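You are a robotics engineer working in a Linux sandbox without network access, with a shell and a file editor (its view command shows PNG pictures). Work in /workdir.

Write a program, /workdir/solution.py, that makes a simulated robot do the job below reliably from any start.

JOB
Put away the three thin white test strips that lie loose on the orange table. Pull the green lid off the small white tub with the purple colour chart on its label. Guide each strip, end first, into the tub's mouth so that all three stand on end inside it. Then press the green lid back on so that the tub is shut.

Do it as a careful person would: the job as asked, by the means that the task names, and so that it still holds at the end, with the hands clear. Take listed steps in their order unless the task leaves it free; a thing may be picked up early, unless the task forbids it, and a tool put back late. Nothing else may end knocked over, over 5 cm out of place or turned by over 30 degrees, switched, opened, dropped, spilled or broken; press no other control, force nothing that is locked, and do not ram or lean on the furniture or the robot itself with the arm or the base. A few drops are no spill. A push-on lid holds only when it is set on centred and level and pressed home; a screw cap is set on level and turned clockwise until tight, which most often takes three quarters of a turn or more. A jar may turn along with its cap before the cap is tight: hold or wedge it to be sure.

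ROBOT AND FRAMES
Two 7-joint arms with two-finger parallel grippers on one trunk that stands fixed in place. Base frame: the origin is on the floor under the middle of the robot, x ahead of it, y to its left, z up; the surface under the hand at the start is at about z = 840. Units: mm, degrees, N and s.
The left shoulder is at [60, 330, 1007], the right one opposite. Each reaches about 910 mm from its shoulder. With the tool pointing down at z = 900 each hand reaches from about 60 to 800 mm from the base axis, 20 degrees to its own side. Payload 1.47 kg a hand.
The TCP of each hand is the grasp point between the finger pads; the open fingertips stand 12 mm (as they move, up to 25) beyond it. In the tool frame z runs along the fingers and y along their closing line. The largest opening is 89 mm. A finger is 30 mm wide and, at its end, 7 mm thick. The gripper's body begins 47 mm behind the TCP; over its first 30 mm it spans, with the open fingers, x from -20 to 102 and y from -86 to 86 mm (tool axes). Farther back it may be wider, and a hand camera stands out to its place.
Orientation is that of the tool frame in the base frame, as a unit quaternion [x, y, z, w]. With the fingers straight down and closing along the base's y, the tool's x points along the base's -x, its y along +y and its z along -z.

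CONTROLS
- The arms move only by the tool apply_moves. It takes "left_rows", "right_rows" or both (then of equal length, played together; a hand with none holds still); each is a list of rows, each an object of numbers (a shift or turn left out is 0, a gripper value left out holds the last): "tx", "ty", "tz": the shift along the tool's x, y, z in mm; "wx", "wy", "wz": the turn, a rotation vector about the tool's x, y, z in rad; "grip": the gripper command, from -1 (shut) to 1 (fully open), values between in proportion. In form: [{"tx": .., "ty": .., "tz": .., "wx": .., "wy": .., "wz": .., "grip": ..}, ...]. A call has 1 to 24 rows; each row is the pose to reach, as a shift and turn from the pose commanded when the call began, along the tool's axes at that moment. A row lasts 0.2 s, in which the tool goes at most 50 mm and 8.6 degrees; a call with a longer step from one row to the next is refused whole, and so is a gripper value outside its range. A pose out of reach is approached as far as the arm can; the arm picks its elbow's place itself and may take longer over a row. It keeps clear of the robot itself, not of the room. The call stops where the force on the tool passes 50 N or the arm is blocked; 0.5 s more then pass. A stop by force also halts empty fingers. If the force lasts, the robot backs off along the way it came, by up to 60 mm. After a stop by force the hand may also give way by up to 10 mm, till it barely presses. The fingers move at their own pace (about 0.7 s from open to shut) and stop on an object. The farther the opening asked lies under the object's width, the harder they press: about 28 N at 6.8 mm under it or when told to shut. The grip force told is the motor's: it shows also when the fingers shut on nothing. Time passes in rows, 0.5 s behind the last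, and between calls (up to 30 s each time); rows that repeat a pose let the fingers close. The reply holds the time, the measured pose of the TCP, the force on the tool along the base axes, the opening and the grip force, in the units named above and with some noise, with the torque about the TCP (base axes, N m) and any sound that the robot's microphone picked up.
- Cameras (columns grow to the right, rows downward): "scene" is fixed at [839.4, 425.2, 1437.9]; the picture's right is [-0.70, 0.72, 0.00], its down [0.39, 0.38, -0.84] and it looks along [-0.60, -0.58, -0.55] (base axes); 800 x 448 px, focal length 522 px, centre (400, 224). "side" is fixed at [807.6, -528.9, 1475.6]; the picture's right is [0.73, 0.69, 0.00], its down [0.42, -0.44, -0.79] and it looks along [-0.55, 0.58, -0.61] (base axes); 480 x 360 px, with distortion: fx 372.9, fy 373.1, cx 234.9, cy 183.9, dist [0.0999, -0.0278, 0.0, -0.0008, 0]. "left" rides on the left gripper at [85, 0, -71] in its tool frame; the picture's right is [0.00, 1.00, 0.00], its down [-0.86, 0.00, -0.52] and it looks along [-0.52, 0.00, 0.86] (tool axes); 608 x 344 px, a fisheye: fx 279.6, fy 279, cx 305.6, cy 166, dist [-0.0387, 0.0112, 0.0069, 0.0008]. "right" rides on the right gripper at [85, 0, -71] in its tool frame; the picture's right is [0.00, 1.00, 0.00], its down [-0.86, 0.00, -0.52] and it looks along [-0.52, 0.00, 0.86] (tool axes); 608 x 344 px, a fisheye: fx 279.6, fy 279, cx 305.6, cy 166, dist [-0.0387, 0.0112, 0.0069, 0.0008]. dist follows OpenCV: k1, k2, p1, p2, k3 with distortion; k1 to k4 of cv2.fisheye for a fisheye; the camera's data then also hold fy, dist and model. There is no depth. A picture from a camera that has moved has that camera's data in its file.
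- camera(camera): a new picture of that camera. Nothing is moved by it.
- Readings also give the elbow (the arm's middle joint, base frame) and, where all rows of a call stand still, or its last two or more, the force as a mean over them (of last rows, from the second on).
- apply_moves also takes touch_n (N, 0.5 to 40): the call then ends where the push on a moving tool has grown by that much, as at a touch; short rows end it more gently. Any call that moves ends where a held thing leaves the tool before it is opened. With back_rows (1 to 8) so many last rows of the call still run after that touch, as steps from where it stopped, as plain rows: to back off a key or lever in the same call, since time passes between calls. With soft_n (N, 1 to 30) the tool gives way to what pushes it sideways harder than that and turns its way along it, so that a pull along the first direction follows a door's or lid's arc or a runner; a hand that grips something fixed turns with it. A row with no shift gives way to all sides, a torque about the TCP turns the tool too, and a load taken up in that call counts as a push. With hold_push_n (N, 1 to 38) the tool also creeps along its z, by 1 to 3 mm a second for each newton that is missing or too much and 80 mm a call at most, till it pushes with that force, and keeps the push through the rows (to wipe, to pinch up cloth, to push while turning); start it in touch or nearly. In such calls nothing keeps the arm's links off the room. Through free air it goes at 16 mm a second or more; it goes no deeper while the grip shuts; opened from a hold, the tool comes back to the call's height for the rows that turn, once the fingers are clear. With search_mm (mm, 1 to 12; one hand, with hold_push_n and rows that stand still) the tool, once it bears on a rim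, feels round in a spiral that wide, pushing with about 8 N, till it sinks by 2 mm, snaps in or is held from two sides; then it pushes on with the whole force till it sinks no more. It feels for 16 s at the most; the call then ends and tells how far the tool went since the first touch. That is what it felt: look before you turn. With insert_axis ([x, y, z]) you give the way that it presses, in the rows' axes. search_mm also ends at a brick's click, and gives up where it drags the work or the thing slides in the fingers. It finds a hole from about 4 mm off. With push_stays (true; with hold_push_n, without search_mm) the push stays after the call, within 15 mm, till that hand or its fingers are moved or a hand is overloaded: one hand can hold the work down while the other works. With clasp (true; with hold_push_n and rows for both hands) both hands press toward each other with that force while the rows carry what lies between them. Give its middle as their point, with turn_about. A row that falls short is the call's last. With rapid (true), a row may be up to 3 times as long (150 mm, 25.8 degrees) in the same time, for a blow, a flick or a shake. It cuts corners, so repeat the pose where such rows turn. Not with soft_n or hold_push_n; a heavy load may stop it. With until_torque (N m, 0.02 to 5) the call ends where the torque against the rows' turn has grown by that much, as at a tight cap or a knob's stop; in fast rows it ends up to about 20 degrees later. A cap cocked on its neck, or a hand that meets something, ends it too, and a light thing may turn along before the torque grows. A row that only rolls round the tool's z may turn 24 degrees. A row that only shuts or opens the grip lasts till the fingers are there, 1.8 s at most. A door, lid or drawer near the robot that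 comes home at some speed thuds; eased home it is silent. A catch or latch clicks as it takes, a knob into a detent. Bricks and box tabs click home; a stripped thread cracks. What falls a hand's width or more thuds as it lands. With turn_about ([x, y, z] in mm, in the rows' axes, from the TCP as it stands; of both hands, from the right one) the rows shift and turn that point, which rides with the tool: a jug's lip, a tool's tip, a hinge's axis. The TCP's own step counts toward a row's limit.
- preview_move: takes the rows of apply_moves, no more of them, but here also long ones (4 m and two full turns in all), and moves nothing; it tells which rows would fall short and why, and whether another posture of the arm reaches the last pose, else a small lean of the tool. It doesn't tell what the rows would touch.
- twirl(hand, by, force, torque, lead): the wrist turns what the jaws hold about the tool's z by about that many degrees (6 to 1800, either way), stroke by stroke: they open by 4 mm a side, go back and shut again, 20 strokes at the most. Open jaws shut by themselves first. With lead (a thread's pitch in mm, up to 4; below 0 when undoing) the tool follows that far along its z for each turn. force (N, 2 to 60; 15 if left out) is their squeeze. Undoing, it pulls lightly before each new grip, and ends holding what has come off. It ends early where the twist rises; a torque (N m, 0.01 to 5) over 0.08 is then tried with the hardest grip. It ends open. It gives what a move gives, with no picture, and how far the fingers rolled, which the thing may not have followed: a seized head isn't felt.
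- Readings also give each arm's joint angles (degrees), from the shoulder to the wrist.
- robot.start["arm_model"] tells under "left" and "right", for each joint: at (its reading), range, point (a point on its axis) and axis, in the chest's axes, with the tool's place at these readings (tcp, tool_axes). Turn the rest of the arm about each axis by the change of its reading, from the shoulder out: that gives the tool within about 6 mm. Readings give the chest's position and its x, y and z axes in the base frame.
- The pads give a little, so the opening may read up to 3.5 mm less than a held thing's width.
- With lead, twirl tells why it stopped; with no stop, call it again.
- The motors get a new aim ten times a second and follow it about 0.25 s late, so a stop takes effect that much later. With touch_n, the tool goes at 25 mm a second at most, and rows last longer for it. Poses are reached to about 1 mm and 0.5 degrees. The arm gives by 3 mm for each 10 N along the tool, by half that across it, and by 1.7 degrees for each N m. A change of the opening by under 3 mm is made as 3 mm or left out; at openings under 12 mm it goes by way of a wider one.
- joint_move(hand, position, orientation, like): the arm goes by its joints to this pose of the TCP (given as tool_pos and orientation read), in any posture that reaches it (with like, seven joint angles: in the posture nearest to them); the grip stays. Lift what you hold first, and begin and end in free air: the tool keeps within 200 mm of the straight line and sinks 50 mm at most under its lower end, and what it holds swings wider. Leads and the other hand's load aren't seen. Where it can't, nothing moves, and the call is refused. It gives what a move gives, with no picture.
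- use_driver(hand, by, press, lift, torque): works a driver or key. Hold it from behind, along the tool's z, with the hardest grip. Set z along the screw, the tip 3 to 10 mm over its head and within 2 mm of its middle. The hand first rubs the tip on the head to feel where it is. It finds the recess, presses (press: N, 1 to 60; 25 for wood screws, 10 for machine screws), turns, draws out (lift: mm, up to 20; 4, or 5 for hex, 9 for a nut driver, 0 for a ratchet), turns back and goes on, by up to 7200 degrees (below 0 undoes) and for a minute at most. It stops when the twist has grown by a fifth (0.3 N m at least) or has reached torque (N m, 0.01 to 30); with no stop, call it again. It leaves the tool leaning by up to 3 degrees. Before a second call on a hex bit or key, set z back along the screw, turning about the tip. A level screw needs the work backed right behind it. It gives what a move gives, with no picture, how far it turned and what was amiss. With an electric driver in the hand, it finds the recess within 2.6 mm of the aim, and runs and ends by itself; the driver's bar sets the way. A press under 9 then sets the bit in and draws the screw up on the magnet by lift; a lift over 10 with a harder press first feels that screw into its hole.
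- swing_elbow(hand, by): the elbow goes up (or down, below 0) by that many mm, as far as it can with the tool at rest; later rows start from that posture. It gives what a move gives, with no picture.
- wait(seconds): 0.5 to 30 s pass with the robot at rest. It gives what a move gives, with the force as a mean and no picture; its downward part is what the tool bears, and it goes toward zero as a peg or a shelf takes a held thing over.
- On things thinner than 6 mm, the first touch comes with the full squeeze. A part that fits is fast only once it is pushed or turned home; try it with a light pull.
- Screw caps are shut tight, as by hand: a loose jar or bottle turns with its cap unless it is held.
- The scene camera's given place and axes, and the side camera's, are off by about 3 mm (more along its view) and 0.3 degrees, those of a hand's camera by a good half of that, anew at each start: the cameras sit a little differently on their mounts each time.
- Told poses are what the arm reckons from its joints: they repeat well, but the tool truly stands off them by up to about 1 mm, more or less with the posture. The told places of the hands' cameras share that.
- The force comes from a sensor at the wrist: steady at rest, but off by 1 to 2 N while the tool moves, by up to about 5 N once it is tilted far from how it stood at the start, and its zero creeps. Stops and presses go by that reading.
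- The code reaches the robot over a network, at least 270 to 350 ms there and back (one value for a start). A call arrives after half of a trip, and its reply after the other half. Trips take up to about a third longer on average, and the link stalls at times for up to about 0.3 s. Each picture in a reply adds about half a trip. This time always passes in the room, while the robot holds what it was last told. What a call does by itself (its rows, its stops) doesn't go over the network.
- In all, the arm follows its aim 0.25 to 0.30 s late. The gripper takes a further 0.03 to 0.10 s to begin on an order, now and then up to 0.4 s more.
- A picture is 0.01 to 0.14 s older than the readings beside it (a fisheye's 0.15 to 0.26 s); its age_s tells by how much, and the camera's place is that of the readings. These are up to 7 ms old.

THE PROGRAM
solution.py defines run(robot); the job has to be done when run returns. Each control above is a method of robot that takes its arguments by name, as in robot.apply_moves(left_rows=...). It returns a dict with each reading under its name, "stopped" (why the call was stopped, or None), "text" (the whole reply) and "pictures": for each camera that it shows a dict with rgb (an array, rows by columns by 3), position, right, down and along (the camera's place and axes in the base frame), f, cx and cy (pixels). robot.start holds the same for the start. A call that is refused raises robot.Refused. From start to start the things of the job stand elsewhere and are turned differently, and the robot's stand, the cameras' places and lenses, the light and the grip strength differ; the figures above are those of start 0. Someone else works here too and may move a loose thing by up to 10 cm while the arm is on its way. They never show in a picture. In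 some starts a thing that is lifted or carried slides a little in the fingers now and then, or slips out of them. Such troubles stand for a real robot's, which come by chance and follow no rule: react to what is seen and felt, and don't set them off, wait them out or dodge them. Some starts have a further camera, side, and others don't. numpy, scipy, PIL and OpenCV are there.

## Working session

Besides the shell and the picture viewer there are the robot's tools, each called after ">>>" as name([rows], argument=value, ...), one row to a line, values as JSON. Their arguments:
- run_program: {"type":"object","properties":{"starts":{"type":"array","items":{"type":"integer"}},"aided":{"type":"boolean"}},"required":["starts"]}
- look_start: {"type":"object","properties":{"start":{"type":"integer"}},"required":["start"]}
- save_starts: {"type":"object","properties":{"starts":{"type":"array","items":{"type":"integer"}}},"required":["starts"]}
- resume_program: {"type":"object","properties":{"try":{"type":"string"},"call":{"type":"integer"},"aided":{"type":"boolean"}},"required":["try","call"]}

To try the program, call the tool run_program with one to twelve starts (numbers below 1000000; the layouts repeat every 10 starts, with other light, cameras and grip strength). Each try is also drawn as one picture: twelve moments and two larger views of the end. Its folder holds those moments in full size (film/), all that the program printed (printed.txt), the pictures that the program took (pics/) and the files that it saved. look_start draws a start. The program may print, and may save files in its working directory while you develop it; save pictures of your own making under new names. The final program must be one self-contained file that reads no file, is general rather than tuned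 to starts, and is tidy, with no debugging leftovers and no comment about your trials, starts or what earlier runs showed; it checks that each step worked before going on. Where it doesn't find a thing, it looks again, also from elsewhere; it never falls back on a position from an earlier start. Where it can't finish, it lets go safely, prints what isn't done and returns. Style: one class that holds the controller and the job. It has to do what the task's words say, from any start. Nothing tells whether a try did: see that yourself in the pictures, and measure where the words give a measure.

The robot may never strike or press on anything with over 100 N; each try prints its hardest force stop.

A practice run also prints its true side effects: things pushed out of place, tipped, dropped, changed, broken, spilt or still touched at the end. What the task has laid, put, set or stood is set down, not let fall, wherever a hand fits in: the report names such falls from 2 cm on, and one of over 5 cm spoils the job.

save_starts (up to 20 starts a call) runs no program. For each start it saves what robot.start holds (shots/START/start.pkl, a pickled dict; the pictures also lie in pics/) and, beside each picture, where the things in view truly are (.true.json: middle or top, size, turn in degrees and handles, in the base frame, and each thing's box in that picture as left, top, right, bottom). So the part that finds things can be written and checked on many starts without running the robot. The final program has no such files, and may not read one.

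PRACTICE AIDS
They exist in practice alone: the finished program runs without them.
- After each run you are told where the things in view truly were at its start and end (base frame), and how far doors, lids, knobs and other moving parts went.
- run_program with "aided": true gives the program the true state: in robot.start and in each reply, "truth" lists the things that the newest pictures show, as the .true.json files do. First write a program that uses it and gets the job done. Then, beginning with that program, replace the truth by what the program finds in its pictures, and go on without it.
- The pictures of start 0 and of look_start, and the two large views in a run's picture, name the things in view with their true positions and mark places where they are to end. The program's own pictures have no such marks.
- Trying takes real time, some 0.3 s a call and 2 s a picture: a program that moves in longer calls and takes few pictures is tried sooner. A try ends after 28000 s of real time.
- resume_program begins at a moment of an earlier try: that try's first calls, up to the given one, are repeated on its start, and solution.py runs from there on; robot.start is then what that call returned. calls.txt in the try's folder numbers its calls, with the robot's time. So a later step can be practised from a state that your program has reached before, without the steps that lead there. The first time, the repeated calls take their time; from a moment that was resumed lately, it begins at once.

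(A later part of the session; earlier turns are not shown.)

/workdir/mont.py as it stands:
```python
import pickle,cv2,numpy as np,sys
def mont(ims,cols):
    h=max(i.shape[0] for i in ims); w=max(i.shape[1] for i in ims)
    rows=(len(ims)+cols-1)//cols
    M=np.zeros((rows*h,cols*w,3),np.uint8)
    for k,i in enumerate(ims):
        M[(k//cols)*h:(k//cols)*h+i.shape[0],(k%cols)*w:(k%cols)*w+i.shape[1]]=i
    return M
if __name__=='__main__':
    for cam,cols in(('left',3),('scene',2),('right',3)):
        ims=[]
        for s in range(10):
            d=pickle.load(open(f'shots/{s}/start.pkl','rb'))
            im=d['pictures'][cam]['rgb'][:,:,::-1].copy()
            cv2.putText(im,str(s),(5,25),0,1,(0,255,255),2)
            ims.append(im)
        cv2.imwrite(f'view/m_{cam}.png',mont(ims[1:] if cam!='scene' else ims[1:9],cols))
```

```bash
cd /workdir && cat src/80_strips.py; cat build.py ed.py lg vw.py
```

```text
    # ------------------------------------------------------------ the strips

    def pinch_way(self, hand, strip, side):
        """Down to an upright strip's end, slantwise, as it hardly shows from straight above."""
        azimuth = strip["azimuth"]
        place = strip["centre"] + (STRIP_LENGTH / 2 + FINGER_HALF - BITE) * self.heading(azimuth)
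        way = [(self.over(place + aside * self.heading(azimuth + side), height), self.aim(azimuth))
               for aside, height in ((80, TRAVEL_HEIGHT), (14, FINGER_TIP + 8), (0, FINGER_TIP + 4),
                                     (0, 170))]
        return [self.entry(hand, way[0])] + way[1:]

    def face_way(self, hand, strip):
        """To an overhanging strip's end with a finger above and one below, then in and up."""
        side = 90 * np.sign(np.sin(np.radians(strip["azimuth"] - self.outward)))
        x, z = self.heading(strip["azimuth"]), self.aim(strip["azimuth"] + side, 24)[:, 2]
        rotation = np.column_stack([x, np.cross(z, x), z])
        place = self.over(strip["centre"] - STRIP_LENGTH / 2 * x, 2.5) - rotation @ STRIP_TIP
        inward = -self.heading(self.outward)
        way = [(place + shift, rotation)
               for shift in (-30 * z, 0, 30 * inward + 40 * UP, 90 * inward + 165 * UP)]
        return [self.entry(hand, way[0])] + way

    def insert_way(self, azimuth, tip):
        """Poses that bring a held strip's tip over the mouth, and then all of it inside."""
        rotation, ahead = self.aim(azimuth, 18), self.heading(azimuth)
        corner = rotation @ [-FINGER_HALF, 0, FINGER_TIP]
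        return [(self.over(self.tub, TUB_HEIGHT + 18) - rotation @ tip, rotation),
                (self.over(self.tub, TUB_HEIGHT - 7) + 9 * ahead - corner, rotation)]

    def plan_stowing(self, strips):
        """Plans for either hand to take any of these strips and bring it into the tub."""
        inserts = {azimuth: self.insert_way(azimuth, STRIP_TIP) for azimuth in range(-180, 180, 30)}
        costs = {azimuth: self.crowding(way, 8, self.tub) for azimuth, way in inserts.items()}
        plans = []
        for hand, strip in itertools.product(HANDS, strips):
            if strip["lie"] == "overhanging":
                picks = [dict(way=self.face_way(hand, strip), strip=strip)]
            else:
                ends = strip, dict(strip, azimuth=strip["azimuth"] + 180)
                picks = [dict(way=self.pinch_way(hand, end, side), strip=end, side=side)
                         for end in ends for side in (90, -90)]
            options = []
            for pick in picks:
                cost = self.crowding(pick["way"], 40, strip["centre"])
                options += [dict(pick, way=pick["way"] + insert, azimuth=azimuth,
                                 cost=cost + costs[azimuth]) for azimuth, insert in inserts.items()
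                            if self.apart(pick["way"][-1], insert[0])[1] < 150]
            plans += self.plan(hand, options)
        return sorted(plans, key=lambda plan: plan["cost"])

    def add_watch(self, plans):
        """Give each plan ways for the free hand to watch from the side, and rank them anew."""
        sights = []
        for bearing, elevation in itertools.product(range(-180, 180, 20), (35, 45, 55)):
            behind = self.tub - 140 / np.tan(np.radians(elevation - 8)) * self.heading(bearing)
            bare = min(self.map_value(self.to_edge, behind), self.map_value(self.to_clutter, behind))
            sights.append((bearing, elevation, abs(elevation - 45) / 15 + max(0, 1 - bare / 30)))
        views = {hand: self.view_plans(hand, self.over(self.tub, 90), 260, sights) for hand in HANDS}
        for view in views["left"] + views["right"]:
            view["swing"] = dict(view, track=np.vstack(
                [np.linspace(self.joints(view["hand"]), view["track"][0], 8), view["track"]]))
        ranked = []
        for plan in plans[:60]:
            stay, watch = dict(plan, track=plan["track"][-4:]), []
            for view in views[OTHER[plan["hand"]]]:
                turn = abs((view["bearing"] - plan["azimuth"] + 180) % 360 - 180)
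                room = self.arm_gap(stay, view["swing"]) if 35 < turn < 125 else 0
                if room > 25:
                    watch.append(dict(view, cost=view["cost"] + abs(turn - 85) / 40 + 50 / room))
            if watch:
                watch.sort(key=lambda view: view["cost"])
                ranked.append(dict(plan, watch=watch,
                                   cost=plan["cost"] + watch[0]["cost"] + 2 / len(watch)))
        return sorted(ranked, key=lambda plan: plan["cost"])

    def check_strip(self, picture, strip, within=12):
        """A strip as a close picture shows it; it must still be about where it was."""
        height = STRIP_WIDTH / 2 if strip["lie"] == "on edge" else 0.4
        if strip["lie"] == "overhanging":
            guesses, visible = [strip], STRIP_LENGTH - OVERHANG - 14
        else:
            guesses, visible = self.find_strips([picture], strip["centre"]), STRIP_LENGTH
        for guess in guesses:
            seen = self.trace_strip(picture, self.over(guess["centre"], height), guess["azimuth"],
                                    visible)
            if seen and self.gap(seen["centre"], strip["centre"]) < within:
                turn = (seen["azimuth"] - strip["azimuth"] + 90) % 180 - 90
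                if abs(turn) < within:
                    return dict(seen, azimuth=strip["azimuth"] + turn, lie=strip["lie"])
        self.verdicts.append((strip["centre"], None))
        self.overhanging = []
        raise RuntimeError("no strip lies where one was seen")

    def check_lie(self, strip):
        """From close by, a strip's width tells whether it lies flat or on its edge."""
        lie = "flat" if strip["width"] > 4.2 else "on edge"
        if lie != strip["lie"]:
            self.verdicts.append((strip["centre"], lie))
            raise RuntimeError("the strip turned out to lie " + lie)

    def reach_upright_strip(self, plan):
        """Come down astride a strip's end and feel for the table."""
        hand, strip = plan["hand"], self.check_strip(self.look(plan["hand"]), plan["strip"])
        self.follow(hand, self.pinch_way(hand, strip, plan["side"])[1:2], 120, opening=46)
        strip = self.check_strip(self.look(hand), strip)
        self.check_lie(strip)
        self.follow(hand, self.pinch_way(hand, strip, plan["side"])[2:3], 60)
        self.grip(hand, 16)
        self.touch_table(hand)
        self.shift(hand, 0.6 * UP)

    def reach_overhanging_strip(self, plan):
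        """Come down in front of the table and bring the fingers round the strip's end."""
        hand = plan["hand"]
        self.check_strip(self.look(hand), plan["strip"])
        self.follow(hand, plan["way"][1:2], 120, opening=24)
        if self.follow(hand, plan["way"][2:3], 15, touch=4):
            raise RuntimeError("the fingers met the table's edge")

    def touch_table(self, hand):
        if not self.shift(hand, -11 * UP, speed=2.5, touch=2.5):
            raise RuntimeError("the fingers did not reach the table")
        self.note("table at", self.pose(hand)[0])  # DEV

    def stow_strip(self, plans):
        """Pick up a strip, lower it into the tub under the other hand's camera and let go."""
        plan = self.begin(plans, "take a strip")
        hand = plan["hand"]
        if plan["strip"]["lie"] == "overhanging":
            self.reach_overhanging_strip(plan)
        else:
            self.reach_upright_strip(plan)
        if self.grip(hand, 0) < 0.15:
            raise RuntimeError("the fingers shut on nothing")
        self.overhanging = []
        self.verdicts = [verdict for verdict in self.verdicts
                         if self.gap(verdict[0], plan["strip"]["centre"]) > 30]
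        position, rotation = self.commanded[hand]
        self.way_back[hand] = [plan["way"][3], (position + 12 * UP, rotation)]
        self.follow(hand, plan["way"][3:-1], speed=150)
        self.way_back[hand][:0] = plan["way"][-2:3:-1]

        before = self.view(plan["watch"])
        self.check_tub(before)
        tip = self.find_held_strip(before, hand)
        hover, inside = self.insert_way(plan["azimuth"], STRIP_TIP if tip is None else tip)
        self.follow(hand, [hover], speed=60)
        if self.follow(hand, [inside], speed=25, touch=3):
            raise RuntimeError("the strip did not go into the tub")
        foot = self.plane_grid(self.tub[:2], (28, 28), 2, self.table)
        change = (self.sample(self.look(OTHER[hand]), "orange", foot)
                  - self.sample(before, "orange", foot))
        self.note("   foot", np.abs(change).mean(), self.opening(hand))  # DEV
        if np.abs(change).mean() > 0.2:
            raise RuntimeError("the tub has moved")
        self.way_back[hand] = []
        self.grip(hand, 8)
        self.inside += 1
        self.shift(hand, 85 * UP, speed=80)

    # ------------------------------------------------- strips that lie flat

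    def press_pose(self, strip, press):
        """The pose in which the fingertips bear on a strip."""
        rotation = self.aim(strip["azimuth"] + press["turn"], press["dip"])
        spot = self.over(strip["centre"] + press["along"] * self.heading(strip["azimuth"]), 0)
        return spot - rotation @ [0 if press["dip"] == 90 else -FINGER_HALF, 0, FINGER_TIP], rotation

    def plan_slides(self, slides):
        """Plans for either hand to slide a strip, each from a dict with strip, goal and press."""
        plans = []
        for hand in HANDS:
            options = []
            for slide in slides:
                strip, press = slide["strip"], slide["press"]
                first, last = self.press_pose(strip, press), self.press_pose(slide["goal"], press)
                way = [self.entry(hand, first), first, last, (last[0] + 80 * UP, last[1])]
                load = [(strip["centre"] + s * self.heading(strip["azimuth"]) - first[0]) @ first[1]
                        for s in (-40, -25, 25, 40)]
                options.append(dict(slide, way=way, cost=(
                    slide["cost"] + self.gap(first[0], last[0]) / 100 + self.apart(first, last)[1] / 90
                    + self.crowding(way, press["opening"], strip["centre"], load))))
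            plans += self.plan(hand, options)
        return sorted(plans, key=lambda plan: plan["cost"])

    def plan_slide_to_edge(self, strip):
        """Plans that leave a strip's end over the table's edge, where a hand can take it."""
        along, slides = self.heading(self.outward + 90), []
        nearest = self.edge + along * ((strip["centre"] - self.edge) @ along)
        for offset, slant, end in itertools.product(range(-300, 301, 50), (-45, 45), (0, 180)):
            edge, azimuth = nearest + offset * along, self.outward + slant
            goal = dict(centre=edge + (OVERHANG - STRIP_LENGTH / 2) * self.heading(azimuth),
                        azimuth=azimuth, lie="overhanging", edge=edge)
            if self.map_value(self.to_edge, edge - 50 * self.heading(self.outward)) > 40:
                slides.append(dict(strip=dict(strip, azimuth=strip["azimuth"] + end), goal=goal,
                                   press=dict(along=-8, turn=2 * slant, dip=90, opening=24, force=7),
                                   cost=0))
        plans = []
        for plan in self.plan_slides(slides)[:24]:
            plans += [dict(plan, cost=plan["cost"] + stowing["cost"])
                      for stowing in self.plan_stowing([plan["goal"]])[1:2]]
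        return sorted(plans, key=lambda plan: plan["cost"])

    def plan_slide_clear(self, strip):
        """Plans that slide a strip out of a tight place, on to more open table."""
        goals = []
        for bearing in range(0, 360, 30):
            centre = strip["centre"] + 70 * self.heading(bearing)
            room = min(self.map_value(self.to_edge, centre) + 40, self.gap(centre, self.tub),
                       self.map_value(self.to_clutter, centre) + 20)
            if self.map_value(self.to_edge, centre) > 40:
                goals.append((dict(strip, centre=centre), 400 / room))
        return self.plan_slides([
            dict(strip=strip, goal=goal, cost=cost + abs(along) / 25 + (90 - dip) / 4,
                 press=dict(along=along, turn=turn, dip=dip, opening=0, force=force))
            for goal, cost in sorted(goals, key=lambda goal: goal[1])[:4]
            for along in (-25, 0, 25) for turn in range(0, 360, 45)
            for dip, force in ((90, 6), (70, 4))])

    def slide_strip(self, plans):
        """Slide a strip under the fingertips in short legs, looking after each."""
        plan = self.begin(plans, "slide a strip")
        hand, strip, goal, press = (plan[key] for key in ("hand", "strip", "goal", "press"))
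        strip = self.check_strip(self.look(hand), strip)
        for leg in range(7):
            position, rotation = self.press_pose(strip, press)
            self.follow(hand, [(position + 80 * UP, rotation)], 100, opening=press["opening"] or 50)
            picture = self.look(hand)
            strip = self.check_strip(picture, strip, within=40 if leg else 12)
            if leg == 0 and strip["lie"] == "flat":
                self.check_lie(strip)
            rest = goal["centre"] - self.over(strip["centre"], goal["centre"][2] - self.table)
            turn = (goal["azimuth"] - strip["azimuth"] + 180) % 360 - 180
            share = 1.0
            if "edge" not in goal:
                if np.linalg.norm(rest) < 30:
                    return
            elif np.linalg.norm(rest) > 60 or abs(turn) > 20:
                share = np.clip(np.linalg.norm(rest) - 45, 0, 140) / np.linalg.norm(rest)
            else:
                rest += self.find_edge(picture, goal["edge"]) - goal["edge"]
                self.note("   edge", self.find_edge(picture, goal["edge"]), goal["edge"], rest, turn)  # DEV
                if abs(rest @ self.heading(self.outward)) < 2 and abs(turn) < 6:
                    self.overhanging = [dict(strip, lie="overhanging")]
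                    return
            position, rotation = self.press_pose(strip, press)
            self.follow(hand, [(position + h * UP, rotation) for h in (70, 5)], 80, press["opening"])
            self.touch_table(hand)
            strip = dict(strip, centre=strip["centre"] + share * rest, azimuth=goal["azimuth"],
                         lie=goal["lie"] if share == 1 else strip["lie"])
            self.overhanging = [strip] if strip["lie"] == "overhanging" else []
            self.drag(hand, self.press_pose(strip, press), press["force"])
        raise RuntimeError("the strip did not follow the fingers")

    def drag(self, hand, pose, force):
        """Move over the table to a pose with a light, even push."""
        position, rotation = first = self.commanded[hand]
        poses = self.subdivide([first, (np.r_[pose[0][:2], position[2]], pose[1])], 4.5, 5)
        stop = self.play(hand, [first] * 4 + poses, hold_push_n=force, touch_n=15)
        self.note("dragged", self.pose(hand)[0], self.force(hand), stop)  # DEV
        self.shift(hand, 25 * UP, speed=40)
        self.commanded[hand] = self.pose(hand)
        if stop:
            raise RuntimeError("the fingers caught on the table")

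    def fetch_strip(self):
        """Stow a strip that can be gripped; failing that, slide one to where it can be."""
        strips = self.strips[:max(1, STRIP_COUNT - self.inside)]
        ready = self.overhanging or [strip for strip in strips if strip["lie"] == "on edge"]
        plans = self.plan_stowing(ready)
        plans = plans and self.add_watch(plans)
        if plans:
            return self.stow_strip(plans)
        for planner, strip in itertools.product((self.plan_slide_to_edge, self.plan_slide_clear),
                                                strips):
            plans = planner(strip)
            if plans:
                return self.slide_strip(plans)
        raise RuntimeError("found no way to reach a strip")

import glob,sys,re
src=''.join(open(f).read() for f in sorted(glob.glob('src/*.py')))
if len(sys.argv)>1 and sys.argv[1]=='final':
    src=''.join(l for l in src.splitlines(True) if not l.rstrip().endswith('# DEV'))
    open('solution.py','w').write(src)
else:
    open('dev.py','w').write(src)
    open('solution.py','w').write(src+(open(sys.argv[1]).read() if len(sys.argv)>1 else ''))
def sub(f,a,b):
    f='src/'+[x for x in __import__('os').listdir('src') if x.startswith(str(f))][0]
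    s=open(f).read(); assert s.count(a)==1,(f,a,s.count(a)); open(f,'w').write(s.replace(a,b))
def func(f,name,new):
    import re
    f='src/'+[x for x in __import__('os').listdir('src') if x.startswith(str(f))][0]
    s=open(f).read(); m=re.search(r'^    def '+name+r'\(.*?(?=^\n+(?:    (?:def |@|# -)|def )|\Z)',s,re.S|re.M); assert m,name
    open(f,'w').write(s[:m.start()]+new.strip('\n')+'\n'+s[m.end():])
#!/bin/bash
# lg RUN START [pattern to drop]
cat runs/$(printf %03d $1)_start$2/log.txt | grep -vE "begin park|pic [0-9]+ (left|right)$|${3:-XXX}" | cut -c1-220
import sys,glob,cv2,pickle
from mont import mont
# vw.py scale cols run:start:i,j,k ...
sc=float(sys.argv[1]); cols=int(sys.argv[2]); ims=[]
for a in sys.argv[3:]:
    r,s,sel=a.split(':')
    for i in eval('['+sel+']'):
        try: d=pickle.load(open(f'runs/{int(r):03d}_start{s}/s{i:03d}.pkl','rb'))
        except FileNotFoundError: continue
        im=cv2.resize(d['pic']['rgb'][:,:,::-1],(int(608*sc),int(344*sc)),interpolation=cv2.INTER_CUBIC if sc>=1 else cv2.INTER_AREA)
        cv2.putText(im,f'{r}:{s}:{i} '+d['hand'],(3,15),0,.5,(0,255,255),1); ims.append(im)
cv2.imwrite('view/a.png',mont(ims,cols))
```

```bash
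cd /workdir && python3 build.py
```

```text
(no output)
```

>>> run_program(starts=[1,2,3,4,5], aided=true)

```text
start 1: the program ran to its end; ended at 494 s after 215 calls; force stops 0; side effects: none; picture: runs/023_start1/film.png
truly, at the start (base frame, mm): chlorine strip tub middle [377.0, 143.0, 884.0], turned 14.0 degrees; chlorine test strip middle [464.0, 173.0, 842.0], turned -10.0 degrees; chlorine test strip middle [484.0, -67.0, 842.0], turned 170.0 degrees; chlorine test strip middle [504.0, -177.0, 842.0], turned -10.0 degrees; chlorine strip tub lid middle [377.0, 143.0, 924.0], turned 14.0 degrees; lab beaker middle [660.0, -160.0, 887.0], turned -90.0 degrees; sample cell middle [662.0, -18.0, 872.0], turned -90.0 degrees; sample cell middle [650.0, 20.0, 872.0], turned -90.0 degrees; sample cell middle [674.0, -56.0, 872.0], turned -90.0 degrees
truly, at the end (base frame, mm): chlorine strip tub middle [376.0, 142.0, 884.0], turned 15.0 degrees; chlorine test strip middle [410.0, 148.0, 840.0], turned -17.0 degrees; chlorine test strip middle [377.0, 144.0, 878.0], turned -133.0 degrees; chlorine test strip middle [373.0, 140.0, 878.0], turned 38.0 degrees; biofilm spray trigger middle [660.0, -473.0, 1065.0], turned to -0.0 degrees (shut 0.0, open 20.0); chlorine strip tub lid middle [503.0, 270.0, 846.0], turned 18.0 degrees; biofilm spray middle [660.0, -510.0, 975.0], turned -90.0 degrees
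truly, parts that move: biofilm spray trigger turns from 0 (shut) to 20 (open) degrees: -0 at the start, -0 to -0 on the way, -0 at the end; power key slides from 0 (shut) to 2 (open) mm: -0 at the start, -0 to -0 on the way, -0 at the end; zero key slides from 0 (shut) to 2 (open) mm: -0 at the start, -0 to -0 on the way, -0 at the end; read key slides from 0 (shut) to 2 (open) mm: -0 at the start, -0 to -0 on the way, -0 at the end; meter hood turns from 0 (shut) to 105 (open) degrees: -0 at the start, -0 to -0 on the way, -0 at the end
Setback: no strip lies where one was seen
Setback: no strip lies where one was seen
Setback: no strip lies where one was seen
Setback: no strip lies where one was seen
Setback: no strip lies where one was seen
inside 2 shut False

start 2: the program ran to its end; ended at 425 s after 195 calls; force stops 0; side effects: none; picture: runs/023_start2/film.png
truly, at the start (base frame, mm): chlorine strip tub middle [562.0, 255.0, 884.0], turned 66.0 degrees; chlorine test strip middle [464.0, 223.0, 842.0], turned -10.0 degrees; chlorine test strip middle [484.0, -17.0, 842.0], turned 170.0 degrees; chlorine test strip middle [504.0, -127.0, 842.0], turned -10.0 degrees; chlorine strip tub lid middle [562.0, 255.0, 924.0], turned 66.0 degrees; scrubbing brush middle [650.0, 383.0, 882.0], turned -86.0 degrees; grout brush middle [664.0, 198.0, 848.0], turned -90.0 degrees; lab beaker middle [660.0, -110.0, 887.0], turned -90.0 degrees; sample cell middle [650.0, 70.0, 872.0], turned -90.0 degrees; sample cell middle [662.0, 32.0, 872.0], turned -90.0 degrees; sample cell middle [674.0, -6.0, 872.0], turned -90.0 degrees
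truly, at the end (base frame, mm): chlorine strip tub middle [564.0, 258.0, 884.0], turned 70.0 degrees; chlorine test strip middle [338.0, 166.0, 840.0], turned -139.0 degrees; chlorine test strip middle [567.0, 256.0, 880.0], turned 7.0 degrees; biofilm spray trigger middle [660.0, -423.0, 1065.0], turned to -0.0 degrees (shut 0.0, open 20.0); chlorine strip tub lid middle [505.0, 384.0, 846.0], turned 66.0 degrees; biofilm spray middle [660.0, -460.0, 975.0], turned -90.0 degrees
truly, parts that move: biofilm spray trigger turns from 0 (shut) to 20 (open) degrees: -0 at the start, -0 to -0 on the way, -0 at the end; power key slides from 0 (shut) to 2 (open) mm: -0 at the start, -0 to -0 on the way, -0 at the end; zero key slides from 0 (shut) to 2 (open) mm: -0 at the start, -0 to -0 on the way, -0 at the end; read key slides from 0 (shut) to 2 (open) mm: -0 at the start, -0 to -0 on the way, -0 at the end; meter hood turns from 0 (shut) to 105 (open) degrees: -0 at the start, -0 to -0 on the way, -0 at the end
Setback: something slipped from the right hand
Setback: something slipped from the right hand
Setback: the fingers caught on the table
Setback: no strip lies where one was seen
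Setback: no strip lies where one was seen
inside 2 shut False

start 3: the program ran to its end; ended at 404 s after 185 calls; force stops 0; side effects: none; picture: runs/023_start3/film.png
truly, at the start (base frame, mm): chlorine strip tub middle [423.0, 147.0, 884.0], turned -121.0 degrees; chlorine test strip middle [414.0, 223.0, 842.0], turned -10.0 degrees; chlorine test strip middle [434.0, -17.0, 842.0], turned 170.0 degrees; chlorine test strip middle [454.0, -127.0, 842.0], turned -10.0 degrees; chlorine strip tub lid middle [423.0, 147.0, 924.0], turned -121.0 degrees; scrubbing brush middle [600.0, 383.0, 882.0], turned -86.0 degrees; lab beaker middle [610.0, -110.0, 887.0], turned -90.0 degrees; grout brush middle [614.0, 198.0, 848.0], turned -90.0 degrees; sample cell middle [600.0, 70.0, 872.0], turned -90.0 degrees; sample cell middle [624.0, -6.0, 872.0], turned -90.0 degrees; sample cell middle [612.0, 32.0, 872.0], turned -90.0 degrees; biofilm spray trigger middle [610.0, -423.0, 1065.0], turned to -0.0 degrees (shut 0.0, open 20.0); power key middle [610.0, -282.0, 878.0], slid to -0.0 (shut 0.0, open 2.0); zero key middle [610.0, -310.0, 878.0], slid to -0.0 (shut 0.0, open 2.0)
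truly, at the end (base frame, mm): chlorine strip tub middle [424.0, 148.0, 884.0], turned -120.0 degrees; chlorine test strip middle [424.0, 147.0, 879.0], turned 29.0 degrees; chlorine test strip middle [425.0, 154.0, 880.0], turned 15.0 degrees; chlorine test strip middle [423.0, 149.0, 879.0], turned -137.0 degrees; biofilm spray trigger middle [610.0, -423.0, 1065.0], turned to -0.0 degrees (shut 0.0, open 20.0); chlorine strip tub lid middle [424.0, 148.0, 924.0], turned -120.0 degrees; biofilm spray middle [610.0, -460.0, 975.0], turned -90.0 degrees; scrubbing brush middle [600.0, 383.0, 882.0], turned -86.0 degrees; read key middle [610.0, -338.0, 878.0], slid to -0.0 (shut 0.0, open 2.0); zero key middle [610.0, -310.0, 878.0], slid to -0.0 (shut 0.0, open 2.0); power key middle [610.0, -282.0, 878.0], slid to -0.0 (shut 0.0, open 2.0)
truly, parts that move: biofilm spray trigger turns from 0 (shut) to 20 (open) degrees: -0 at the start, -0 to -0 on the way, -0 at the end; power key slides from 0 (shut) to 2 (open) mm: -0 at the start, -0 to -0 on the way, -0 at the end; zero key slides from 0 (shut) to 2 (open) mm: -0 at the start, -0 to -0 on the way, -0 at the end; read key slides from 0 (shut) to 2 (open) mm: -0 at the start, -0 to -0 on the way, -0 at the end; meter hood turns from 0 (shut) to 105 (open) degrees: -0 at the start, -0 to -0 on the way, -0 at the end
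Setback: no strip lies where one was seen
inside 3 shut True

start 4: the program ran to its end; ended at 352 s after 164 calls; force stops 1, the hardest at 73 N; side effects: beaker tipped; beaker was pushed out of place; picture: runs/023_start4/film.png
truly, at the start (base frame, mm): chlorine strip tub middle [457.0, 150.0, 884.0], turned 166.0 degrees; chlorine test strip middle [464.0, 223.0, 842.0], turned -10.0 degrees; chlorine test strip middle [484.0, -17.0, 842.0], turned 170.0 degrees; chlorine test strip middle [504.0, -127.0, 842.0], turned -10.0 degrees; chlorine strip tub lid middle [457.0, 150.0, 924.0], turned 166.0 degrees; lab beaker middle [660.0, -110.0, 887.0], turned -90.0 degrees; sample cell middle [674.0, -6.0, 872.0], turned -90.0 degrees; sample cell middle [662.0, 32.0, 872.0], turned -90.0 degrees; sample cell middle [650.0, 70.0, 872.0], turned -90.0 degrees
truly, at the end (base frame, mm): chlorine strip tub middle [458.0, 150.0, 884.0], turned 167.0 degrees; chlorine test strip middle [458.0, 151.0, 878.0], turned 92.0 degrees; chlorine test strip middle [460.0, 147.0, 879.0], turned 2.0 degrees; chlorine test strip middle [458.0, 145.0, 880.0], turned 2.0 degrees; biofilm spray trigger middle [660.0, -423.0, 1065.0], turned to -0.0 degrees (shut 0.0, open 20.0); chlorine strip tub lid middle [458.0, 150.0, 924.0], turned 167.0 degrees; biofilm spray middle [660.0, -460.0, 975.0], turned -90.0 degrees
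truly, parts that move: biofilm spray trigger turns from 0 (shut) to 20 (open) degrees: -0 at the start, -0 to -0 on the way, -0 at the end; power key slides from 0 (shut) to 2 (open) mm: -0 at the start, -0 to -0 on the way, -0 at the end; zero key slides from 0 (shut) to 2 (open) mm: -0 at the start, -0 to -0 on the way, -0 at the end; read key slides from 0 (shut) to 2 (open) mm: -0 at the start, -0 to -0 on the way, -0 at the end; meter hood turns from 0 (shut) to 105 (open) degrees: -0 at the start, -0 to -0 on the way, -0 at the end
Setback: the right hand did not get there (stopped in row 4 (right hand): the force on the tool passed its limit at 73 N (the readings are from after the stop); the commanded pose is now the measured one)
Setback: the right hand did not get there (stopped in row 4 (right hand): the arm was blocked (hand on something outside); the commanded pose is now the measured one)
inside 3 shut True

start 5: the program ran to its end; ended at 663 s after 262 calls; force stops 0; side effects: none; picture: runs/023_start5/film.png
truly, at the start (base frame, mm): chlorine strip tub middle [360.0, 186.0, 884.0], turned -45.0 degrees; chlorine test strip middle [464.0, 123.0, 842.0], turned -10.0 degrees; chlorine test strip middle [484.0, -117.0, 842.0], turned 170.0 degrees; chlorine test strip middle [504.0, -227.0, 842.0], turned -10.0 degrees; chlorine strip tub lid middle [360.0, 186.0, 924.0], turned -45.0 degrees; sample cell middle [650.0, -30.0, 872.0], turned -90.0 degrees; sample cell middle [662.0, -68.0, 872.0], turned -90.0 degrees; lab beaker middle [660.0, -210.0, 887.0], turned -90.0 degrees; sample cell middle [674.0, -106.0, 872.0], turned -90.0 degrees; scrubbing brush middle [650.0, 283.0, 882.0], turned -86.0 degrees
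truly, at the end (base frame, mm): chlorine strip tub middle [359.0, 186.0, 884.0], turned -45.0 degrees; chlorine test strip middle [464.0, 123.0, 842.0], turned -10.0 degrees; chlorine test strip middle [359.0, 186.0, 878.0], turned -87.0 degrees; chlorine test strip middle [366.0, 183.0, 881.0], turned 150.0 degrees; biofilm spray trigger middle [660.0, -523.0, 1065.0], turned to -0.0 degrees (shut 0.0, open 20.0); chlorine strip tub lid middle [459.0, 286.0, 846.0], turned -45.0 degrees
truly, parts that move: biofilm spray trigger turns from 0 (shut) to 20 (open) degrees: -0 at the start, -0 to -0 on the way, -0 at the end; power key slides from 0 (shut) to 2 (open) mm: -0 at the start, -0 to -0 on the way, -0 at the end; zero key slides from 0 (shut) to 2 (open) mm: -0 at the start, -0 to -0 on the way, -0 at the end; meter hood turns from 0 (shut) to 105 (open) degrees: -0 at the start, -0 to -0 on the way, -0 at the end; read key slides from 0 (shut) to 2 (open) mm: -0 at the start, -0 to -0 on the way, -0 at the end
Setback: no strip lies where one was seen
Setback: no strip lies where one was seen
Setback: no strip lies where one was seen
Setback: no strip lies where one was seen
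Setback: the tub is out of sight
inside 2 shut False
```

```bash
cd /workdir && ./lg 23 1 "lid\?|mouth\?|reply" | head -150
```

```text
6   pic 0 left ['p tub', [377, 143, 884], 0] ['strip', [464, 173, 842], 90] ['strip', [484, -67, 842], 90] ['strip', [504, -177, 842], 90] ['b lid', [377, 143, 924], 0]
6 camera left [ 83.4   1.3 -71.6] 0.37
12 camera right [ 83.5  -3.  -72. ] 0.39
12    strip [463.86 173.7  842.5 ] 81.3 0.54 71.0 6.75 0.98 1.0
12    strip [483.91 -66.11 842.5 ] 80.65 0.32 77.0 8.5 0.98 1.0
12    strip [ 502.44 -177.72  842.5 ] 79.89 0.31 89.0 6.5 0.87 1.0
12 survey [376.8  146.65 931.  ] True None ['on edge', 'on edge', 'on edge'] 0
22 begin hold the tub right 3.55 {'azimuth': 105} [  30.   24.    5.  124.  100.   70. -149.]
30 holding [375.1  143.45 931.  ] 41.5 [ 0.3 -2.1  0.7]
32 begin reach the lid left 0.15 {'azimuth': 105} [ 30. -18.  -0. 141.   0.  56. 135.]
34   pic 7 left ['p tub', [376, 143, 884], 0] ['b lid', [376, 143, 924], 0]
38 lid gripped 47.7 [0.3 0.1 0. ]
44 pulled 47.7 [-0.1  0.  -0.2] [ 0.3 -2.1  0.5]
44   pic 8 right ['b lid', [376, 143, 958], 0]
52 laid down [451.2 306.9 864. ]
60 tub down [378.9 131.1 893.8]
72   pic 9 left ['b lid', [452, 306, 846], 0]
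72    strip [463.84 173.1  842.5 ] 80.79 0.48 72.5 6.75 0.97 1.0
72    strip [483.53 -66.55 842.5 ] 81.11 0.42 68.0 8.5 1.03 1.0
72    strip [350.36  85.54 842.5 ] 56.6 0.37 75.0 7.5 1.0 0.65
72    strip [ 503.26 -174.98  842.5 ] 79.44 0.34 82.0 6.5 0.88 1.0
72 survey [377.1 142.1 928. ] False [449.5  308.15 853.  ] ['on edge', 'on edge', 'on edge', 'on edge'] 0
81 begin take a strip right 2.86 {'azimuth': 150} [  26.   45.    9.   77.   55.   99. -128.]
81    strip [481.88 -66.9  842.5 ] 80.72 0.52 74.5 4.25 0.94 1.0
81    strip [ 501.59 -180.01  842.5 ] 80.37 0.46 77.5 5.0 0.87 1.0
85    strip [482.79 -67.67 842.5 ] 80.73 0.66 76.0 2.25 0.89 0.95
92 table at [489.8 -26.  865.1]
105 begin get a view left 1.73 {'bearing': 80, 'elevation': 45} [ -28.    1.    0.  127.   50.  104. -140.]
106   pic 13 left ['strip', [365, 149, 982], 160]
106    held? -0.1 0.3 0.24 61.5 [-76.5    0.    22.91]
112   pic 14 left ['strip', [377, 142, 896], 160]
112    foot 0.01 0.3
131   pic 15 left ['strip', [374, 148, 881], 166]
131    strip [463.54 172.74 842.5 ] 80.54 0.48 70.0 6.5 0.98 1.0
131    strip [350.21  85.95 842.5 ] 55.82 0.36 76.0 8.25 1.0 0.64
131    strip [ 503.19 -176.88  842.5 ] 79.62 0.3 90.0 6.5 0.86 1.0
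131 survey [376.9  142.25 928.  ] False [449.65 308.   853.  ] ['on edge', 'on edge', 'on edge'] 1
140 begin take a strip left 3.08 {'azimuth': -90} [  56.  -20.  -62.  153.   64.   65. -138.]
140    strip [462.64 173.67 842.5 ] 80.45 0.51 75.5 4.25 0.98 1.0
140 SETBACK no strip lies where one was seen
146    strip [462.84 173.64 842.5 ] 80.89 0.5 70.0 6.5 0.98 1.0
146    strip [349.47  84.04 842.5 ] 58.17 0.38 78.0 8.25 1.03 0.7
146    strip [ 503.21 -176.75  842.5 ] 79.53 0.31 90.5 6.75 0.87 1.0
146 survey [376.05 142.25 928.  ] False [448.85 308.   853.  ] ['on edge', 'on edge'] 1
153 begin take a strip right 2.81 {'azimuth': 0} [ 47.  21.  35. 120. -93.  79. 135.]
153    strip [ 503.18 -175.89  842.5 ] 79.97 0.45 75.5 4.0 0.85 1.0
157    strip [ 503.72 -175.21  842.5 ] 80.39 0.67 76.5 2.25 0.86 0.99
164 table at [ 496.4 -216.7  865. ]
177 begin get a view left 1.54 {'bearing': 80, 'elevation': 45} [ -28.    1.    0.  127.   50.  104. -140.]
179   pic 22 left ['strip', [394, 143, 983], 17]
179    held? -2.6 3.4 0.71 63.0 [-77.94   0.    28.76]
185   pic 23 left ['strip', [378, 143, 897], 17]
185    foot 0.01 0.3
202   pic 24 left ['strip', [374, 148, 880], 172] ['strip', [370, 146, 881], 19]
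202    strip [463.47 172.45 842.5 ] 80.1 0.48 73.5 6.5 0.98 1.0
202    strip [350.23  85.94 842.5 ] 55.9 0.38 75.0 7.75 0.99 0.65
202 survey [376.55 142.6  928.  ] False [449.5 308.  853. ] ['on edge'] 2
208 begin take a strip left 3.93 {'azimuth': 30} [ 22. -12.  46. 152. -68.  73. 141.]
208    strip [463.18 172.63 842.5 ] 80.9 0.57 74.0 3.5 0.98 1.0
212   pic 27 left ['strip', [410, 148, 840], 80]
212 SETBACK no strip lies where one was seen
218    strip [407.44 147.08 842.5 ] 72.82 0.6 77.5 7.75 1.07 0.71
218    strip [349.85  84.94 842.5 ] 55.64 0.37 74.5 7.5 0.99 0.65
218 survey [376.7 141.8 928. ] False [449.5  308.15 853.  ] ['on edge'] 2
225 begin take a strip left 4.72 {'azimuth': 30} [ 21. -12.  48. 152. -67.  73. 141.]
225 SETBACK no strip lies where one was seen
228    strip [407.36 147.26 842.5 ] 72.68 0.61 77.0 7.75 1.04 0.75
236 begin get a view left 1.0 {'bearing': 189, 'elevation': 65} [  37.  -29.    0.  128.   -0.   82. -134.]
250 begin get a view right 1.0 {'bearing': -164, 'elevation': 65} [  60.   10.    0.   88.   -0.   82. -136.]
255 begin get a view right 1.0 {'bearing': -193, 'elevation': 65} [  34.  -18.   -0.  111.   -0.   87. -133.]
269 begin get a view left 1.0 {'bearing': 193, 'elevation': 65} [  34.  -18.    0.  111.   -0.   87. -133.]
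283 begin get a view right 0.43 {'bearing': 173, 'elevation': 65} [  27.  -65.   -0.  152.  147.  -53. -135.]
284    strip [405.3  136.71 842.5 ] 72.72 0.75 73.0 6.75 1.11 0.74
297 begin get a view left 0.42 {'bearing': -173, 'elevation': 65} [  27.  -65.   -0.  152.  147.  -53. -135.]
308 begin get a view right 0.43 {'bearing': -161, 'elevation': 65} [ 19. -32.  -0. 153.  -0.   9.   0.]
309    strip [409.78 141.76 842.5 ] 72.47 0.93 74.0 6.75 1.14 0.93
318 begin get a view left 0.43 {'bearing': 161, 'elevation': 65} [ 19. -32.  -0. 153.   0.   9.  -0.]
319    strip [410.56 148.04 842.5 ] 72.67 1.12 75.0 5.75 1.14 0.76
326 begin get a view right 1.0 {'bearing': 135, 'elevation': 65} [ 25. -14.   0. 128. -56.  60.  97.]
334 begin get a view left 1.0 {'bearing': -135, 'elevation': 65} [ 25. -14.   0. 128. -56.  60.  97.]
336 survey [376.4  144.15 928.  ] False [453.35 306.35 853.  ] [] 2
347 begin hold the tub right 3.47 {'azimuth': 120} [  26.   32.    5.  112.   83.   79. -143.]
355 holding [375.05 143.   928.  ] 40.3 [ 0.5 -2.1  0.4]
356 begin reach the lid left 0.58 {'azimuth': 120} [ 13. -19.  16. 140.   6.  58. 145.]
356   pic 46 left ['p tub', [376, 142, 884], 0] ['strip', [377, 144, 878], 163] ['strip', [373, 140, 878], 35]
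363 lid gripped 46.8 [-0.3 -0.1  0.1]
366   pic 48 left ['b lid', [375, 142, 963], 0]
366   pic 49 right ['b lid', [376, 142, 963], 0]
366 lid held [-0.25 -0.75 -7.7 ] 0.71
374 lowered [  0.1   -0.25 -10.7 ] [0.  0.  0.2]
384 pressed 25 [ 0.55 -1.   -0.2 ] [0.  0.1 0.4]  snap
389 lid height [-0.25  0.1  -0.3 ] [-0.2 -0.2  0.8]
390   pic 50 right ['p tub', [377, 142, 884], 0] ['strip', [377, 143, 878], 163] ['strip', [374, 140, 878], 35] ['b lid', [377, 142, 925], 0]
397 tub down [382.2 130.9 893.9]
409   pic 51 left ['b lid', [377, 142, 924], 0]
409    strip [406.17 144.41 842.5 ] 72.78 0.54 75.5 7.75 1.07 0.61
409    strip [350.06  83.96 842.5 ] 56.56 0.38 76.0 7.5 0.99 0.69
409 survey [376.2  145.65 931.  ] True None ['on edge', 'on edge'] 2
418 begin hold the tub right 3.55 {'azimuth': 105} [  30.   24.    5.  125.  100.   70. -149.]
426 holding [374.9  143.15 931.  ] 41.5 [ 0.2 -1.9  0.5]
428 begin reach the lid left 0.15 {'azimuth': 105} [ 30. -18.  -0. 141.   0.  56. 135.]
430   pic 56 left ['b lid', [376, 142, 924], 0]
435 lid gripped 47.7 [-0.2 -0.2 -0.1]
440 pulled 47.7 [-0.1 -0.3 -0.2] [ 0.2 -2.3  1. ]
440   pic 57 right ['b lid', [376, 142, 958], 0]
448 laid down [502.1 270.7 863.5]
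457 tub down [378.4 130.6 894.3]
468   pic 58 left ['b lid', [503, 270, 846], 0]
468    strip [406.79 146.03 842.5 ] 72.93 0.61 74.5 7.75 1.04 0.75
468    strip [350.13  83.62 842.5 ] 58.66 0.39 78.0 8.25 1.02 0.68
468 survey [376.05 141.3  928.  ] False [499.5  272.15 853.  ] ['on edge', 'on edge'] 2
475 begin take a strip right 4.8 {'azimuth': 150} [  21.   45.   17.   78.   50.   96. -126.]
475 SETBACK no strip lies where one was seen
480    strip [407.02 146.03 842.5 ] 72.67 0.62 77.0 7.75 1.08 0.92
480    strip [350.11  82.85 842.5 ] 58.31 0.39 77.0 8.0 1.02 0.69
480 survey [376.2 141.  928. ] False [499.65 272.15 853.  ] ['on edge'] 2
488 begin take a strip left 3.11 {'azimuth': -90} [  57.  -21.  -62.  153.   64.   64. -137.]
488    strip [408.11 146.03 842.5 ] 72.8 1.11 75.0 5.75 1.13 0.65
488 SETBACK no strip lies where one was seen
```

```bash
cd /workdir && ./lg 23 2 "lid\?|mouth\?" | sed -n '14,150p' | cut -c1-200
```

```text
43   pic 8 right ['b lid', [562, 255, 958], 1]
50 laid down [503.8 383.5 864. ]
59 tub down [559.7 244.2 893.9]
71   pic 9 left ['b lid', [505, 384, 846], 0]
71    strip [464.26 221.9  842.5 ] 80.73 0.5 75.0 5.5 0.98 1.0
71    strip [483.97 -19.14 842.5 ] 80.8 0.44 74.0 7.0 1.01 1.0
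71    strip [ 505.27 -126.26  842.5 ] 79.07 0.33 80.0 5.75 0.89 1.0
71 survey [562.85 254.55 928.  ] False [502.35 384.15 853.  ] ['on edge', 'on edge', 'on edge'] 0
78 begin take a strip right 2.93 {'azimuth': 0} [ 58.  48.   8.  75. -93.  61. 117.]
78    strip [ 504.61 -125.38  842.5 ] 79.84 0.51 76.0 3.25 0.9 1.0
78    strip [484.88 -14.4  842.5 ] 80.47 0.48 77.0 3.5 1.05 1.0
82    strip [ 505.17 -124.29  842.5 ] 80.32 0.69 77.0 1.75 0.93 0.83
88 table at [ 498.4 -166.3  865.4]
101 begin get a view left 1.35 {'bearing': 80, 'elevation': 45} [ -30.   43.   -1.   68.   54.  116. -127.]
102   pic 13 left ['strip', [580, 254, 982], 17]
102    held? -4.9 3.0 0.75 64.5 [-79.26   0.    31.01]
109   pic 14 left ['strip', [565, 258, 897], 17]
109    foot 0.01 0.3
126   pic 15 left ['p tub', [564, 258, 884], 0] ['strip', [567, 260, 880], 21]
126    strip [464.35 222.6  842.5 ] 80.94 0.54 74.0 5.25 1.0 1.0
126    strip [485.35 -14.6  842.5 ] 79.35 0.38 78.5 6.0 1.08 1.0
126 survey [563.9 257.9 928. ] False [502.35 384.35 853.  ] ['on edge', 'on edge'] 1
132 begin take a strip right 3.04 {'azimuth': 0} [ 64.  48.  -2.  73. -86.  57. 116.]
132    strip [484.23 -16.2  842.5 ] 80.26 0.55 75.0 3.25 1.01 1.0
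136    strip [484.83 -14.37 842.5 ] 80.53 0.75 76.0 1.75 1.02 0.93
143 table at [478.2 -56.  865.3]
148    reply right {'stopped': 'stopped in row 6 (right hand): the held thing left the tool; the commanded pose is now the measured one', 'heard': 'thud'} [ 482.5  -42.1 1011.9] [0.1, 0.6, 0.3]
148 SETBACK something slipped from the right hand
155   pic 19 left ['strip', [486, -30, 840], 100]
155    strip [485.6  -32.19 842.5 ] 80.17 1.05 75.5 7.25 1.38 1.0
155    strip [464.48 222.55 842.5 ] 81.12 0.51 76.5 5.25 0.97 1.0
155 survey [564.25 258.05 928.  ] False [502.5  384.35 853.  ] ['flat', 'on edge'] 1
163 begin take a strip left 3.26 {'azimuth': -60} [  18.    8.  -35.  135.   91.   72. -139.]
163    strip [462.69 225.41 842.5 ] 80.48 0.6 74.0 3.0 1.04 1.0
167    strip [463.87 225.09 842.5 ] 80.39 0.71 75.0 1.75 0.97 0.87
174 table at [456.9 183.2 864.1]
184 begin get a view right 1.97 {'bearing': -160, 'elevation': 45} [  66.   14.   -0.  113. -100.   43.  123.]
186   pic 23 right ['strip', [573, 244, 984], 18]
186    held? -3.4 0.0 0.6 65.0 [-79.89   0.    26.35]
192   pic 24 right ['strip', [567, 259, 880], 19]
192    foot 0.01 0.3
209   pic 25 left ['strip', [563, 257, 879], 28] ['strip', [567, 256, 880], 17]
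209    strip [484.62 -32.14 842.5 ] 80.25 1.07 74.0 7.25 1.39 1.0
209 survey [564.3  258.05 928.  ] False [502.35 384.35 853.  ] ['flat'] 2
219 begin slide a strip right 5.08 {} [ 43.  10.  14. 108.  -3.  62.  14.]
219    strip [486.41 -29.39 842.5 ] 80.27 1.25 74.0 5.75 1.33 1.0
222    strip [486.56 -29.79 842.5 ] 80.17 1.25 74.0 5.5 1.27 1.0
229 table at [484.5 -37.1 865.9]
238 dragged [392.2  59.4 865.8] [ 2.  -2.5  7.1] None
241   pic 29 right ['strip', [397, 56, 840], 100]
241    strip [397.73  56.86 842.5 ] 129.59 1.23 73.5 5.25 1.27 0.96
247 table at [402.   49.7 865.9]
251 dragged [380.5  72.  865.8] [ 1.9 -1.4  5.7] None
254   pic 30 right ['strip', [377, 74, 840], 100]
254    strip [378.26  75.09 842.5 ] 134.33 1.22 73.5 5.25 1.27 1.0
254    edge [331.43 117.1  840.  ] [328.43 117.09 840.  ] [-36.69  33.41   0.  ] 0.96
261 table at [384.   68.1 866. ]
265 dragged [349.9 101.9 865.8] [ 1.8 -2.   5.9] None
268   pic 31 right ['strip', [346, 103, 840], 99]
268    edge [330.93 117.1  840.  ] [328.43 117.09 840.  ] [-5.21  3.77  0.  ] 0.58
274 table at [351.8  97.9 866. ]
276 dragged [350.6 100.8 865.8] [ 2.3 -2.7  7.6] None
279   pic 32 right ['strip', [342, 106, 840], 99]
279    edge [330.68 117.1  840.  ] [328.43 117.09 840.  ] [-1.99  1.79  0.  ] -0.19
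286    strip [344.03 101.56 842.5 ] 135.25 0.66 75.5 8.75 1.27 0.81
286 survey [564.3  258.05 928.  ] False [502.35 384.5  853.  ] ['overhanging'] 2
293 begin take a strip right 3.69 {'azimuth': 30} [  58.   38.   -8.   87. -125.   24.  139.]
303    reply right {'stopped': 'stopped in row 9 (right hand): the held thing left the tool; the commanded pose is now the measured one', 'heard': 'thud'} [ 413.5  141.2 1017.7] [-0.8, -1.7, 1.2]
303 SETBACK something slipped from the right hand
312   pic 36 left ['strip', [444, 177, 840], 100]
312    strip [443.33 179.02 842.5 ] 85.63 1.16 74.5 6.25 1.44 1.0
312 survey [564.3  258.05 928.  ] False [502.35 384.35 853.  ] ['flat'] 2
323 begin slide a strip right 3.66 {} [51. 20. 11. 95. -4. 65. 18.]
323    strip [443.91 177.1  842.5 ] 85.64 1.19 74.5 5.5 1.32 1.0
327    strip [445.02 177.51 842.5 ] 85.64 1.2 74.0 5.25 1.28 1.0
334 table at [443.7 169.9 865.9]
339 dragged [392.1 167.8 865.5] [3.5 0.2 7.2] None
342   pic 40 right ['strip', [389, 172, 840], 100]
342    strip [390.42 172.93 842.5 ] 127.83 1.23 73.5 5.25 1.27 1.0
342    edge [332.11 178.47 840.  ] [328.11 178.45 840.  ] [-47.96  -3.37   0.  ] 7.46
349 table at [394.5 166.5 865.8]
353 dragged [351.7 164.5 865.7] [3.1 0.2 6.9] None
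356   pic 41 right ['strip', [346, 167, 840], 99]
356    edge [330.86 178.46 840.  ] [328.11 178.45 840.  ] [-5.26  0.92  0.  ] 0.19
362 table at [352.3 162.8 865.9]
364 dragged [349.7 163.8 865.7] [2.6 0.2 5.9] None
368   pic 42 right ['strip', [343, 167, 840], 99]
368    edge [330.86 178.46 840.  ] [328.11 178.45 840.  ] [-1.89  0.93  0.  ] -0.01
374    strip [343.55 169.02 842.5 ] 135.72 1.09 73.5 5.75 1.43 0.65
374    strip [343.52 145.75 842.5 ] 94.25 0.4 72.0 7.75 1.15 0.83
374    strip [345.59 131.47 842.5 ] 69.51 0.38 68.0 7.75 1.12 0.72
374 survey [564.45 258.05 928.  ] False [502.5  384.35 853.  ] ['overhanging', 'on edge', 'on edge'] 2
382 begin slide a strip right 8.93 {} [63. 38. -0. 67.  0. 75. 17.]
390 table at [324.1 185.6 864.6]
393 dragged [329.7 194.5 864.3] [0.3 0.7 0.4] stopped in row 9 (right hand): the force on the tool changed by as much as was asked; the commanded pose now lies on the row's line, as far along as the t
395 SETBACK the fingers caught on the table
403   pic 47 left ['strip', [338, 166, 840], 99]
403 survey [564.3  258.05 928.  ] False [502.35 384.35 853.  ] ['overhanging'] 2
410 begin take a strip right 3.19 {'azimuth': 30} [  46.   37.    8.   89. -127.   29.  133.]
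410 SETBACK no strip lies where one was seen
414    strip [338.54 161.9  842.5 ] 130.64 0.53 75.0 8.5 1.26 0.64
414 survey [564.5 258.2 928. ] False [502.5 384.5 853. ] ['on edge'] 2
421 begin take a strip right 2.77 {'azimuth': 0} [ 73.  49. -17.  74. -76.  50. 115.]
421 SETBACK no strip lies where one was seen
```

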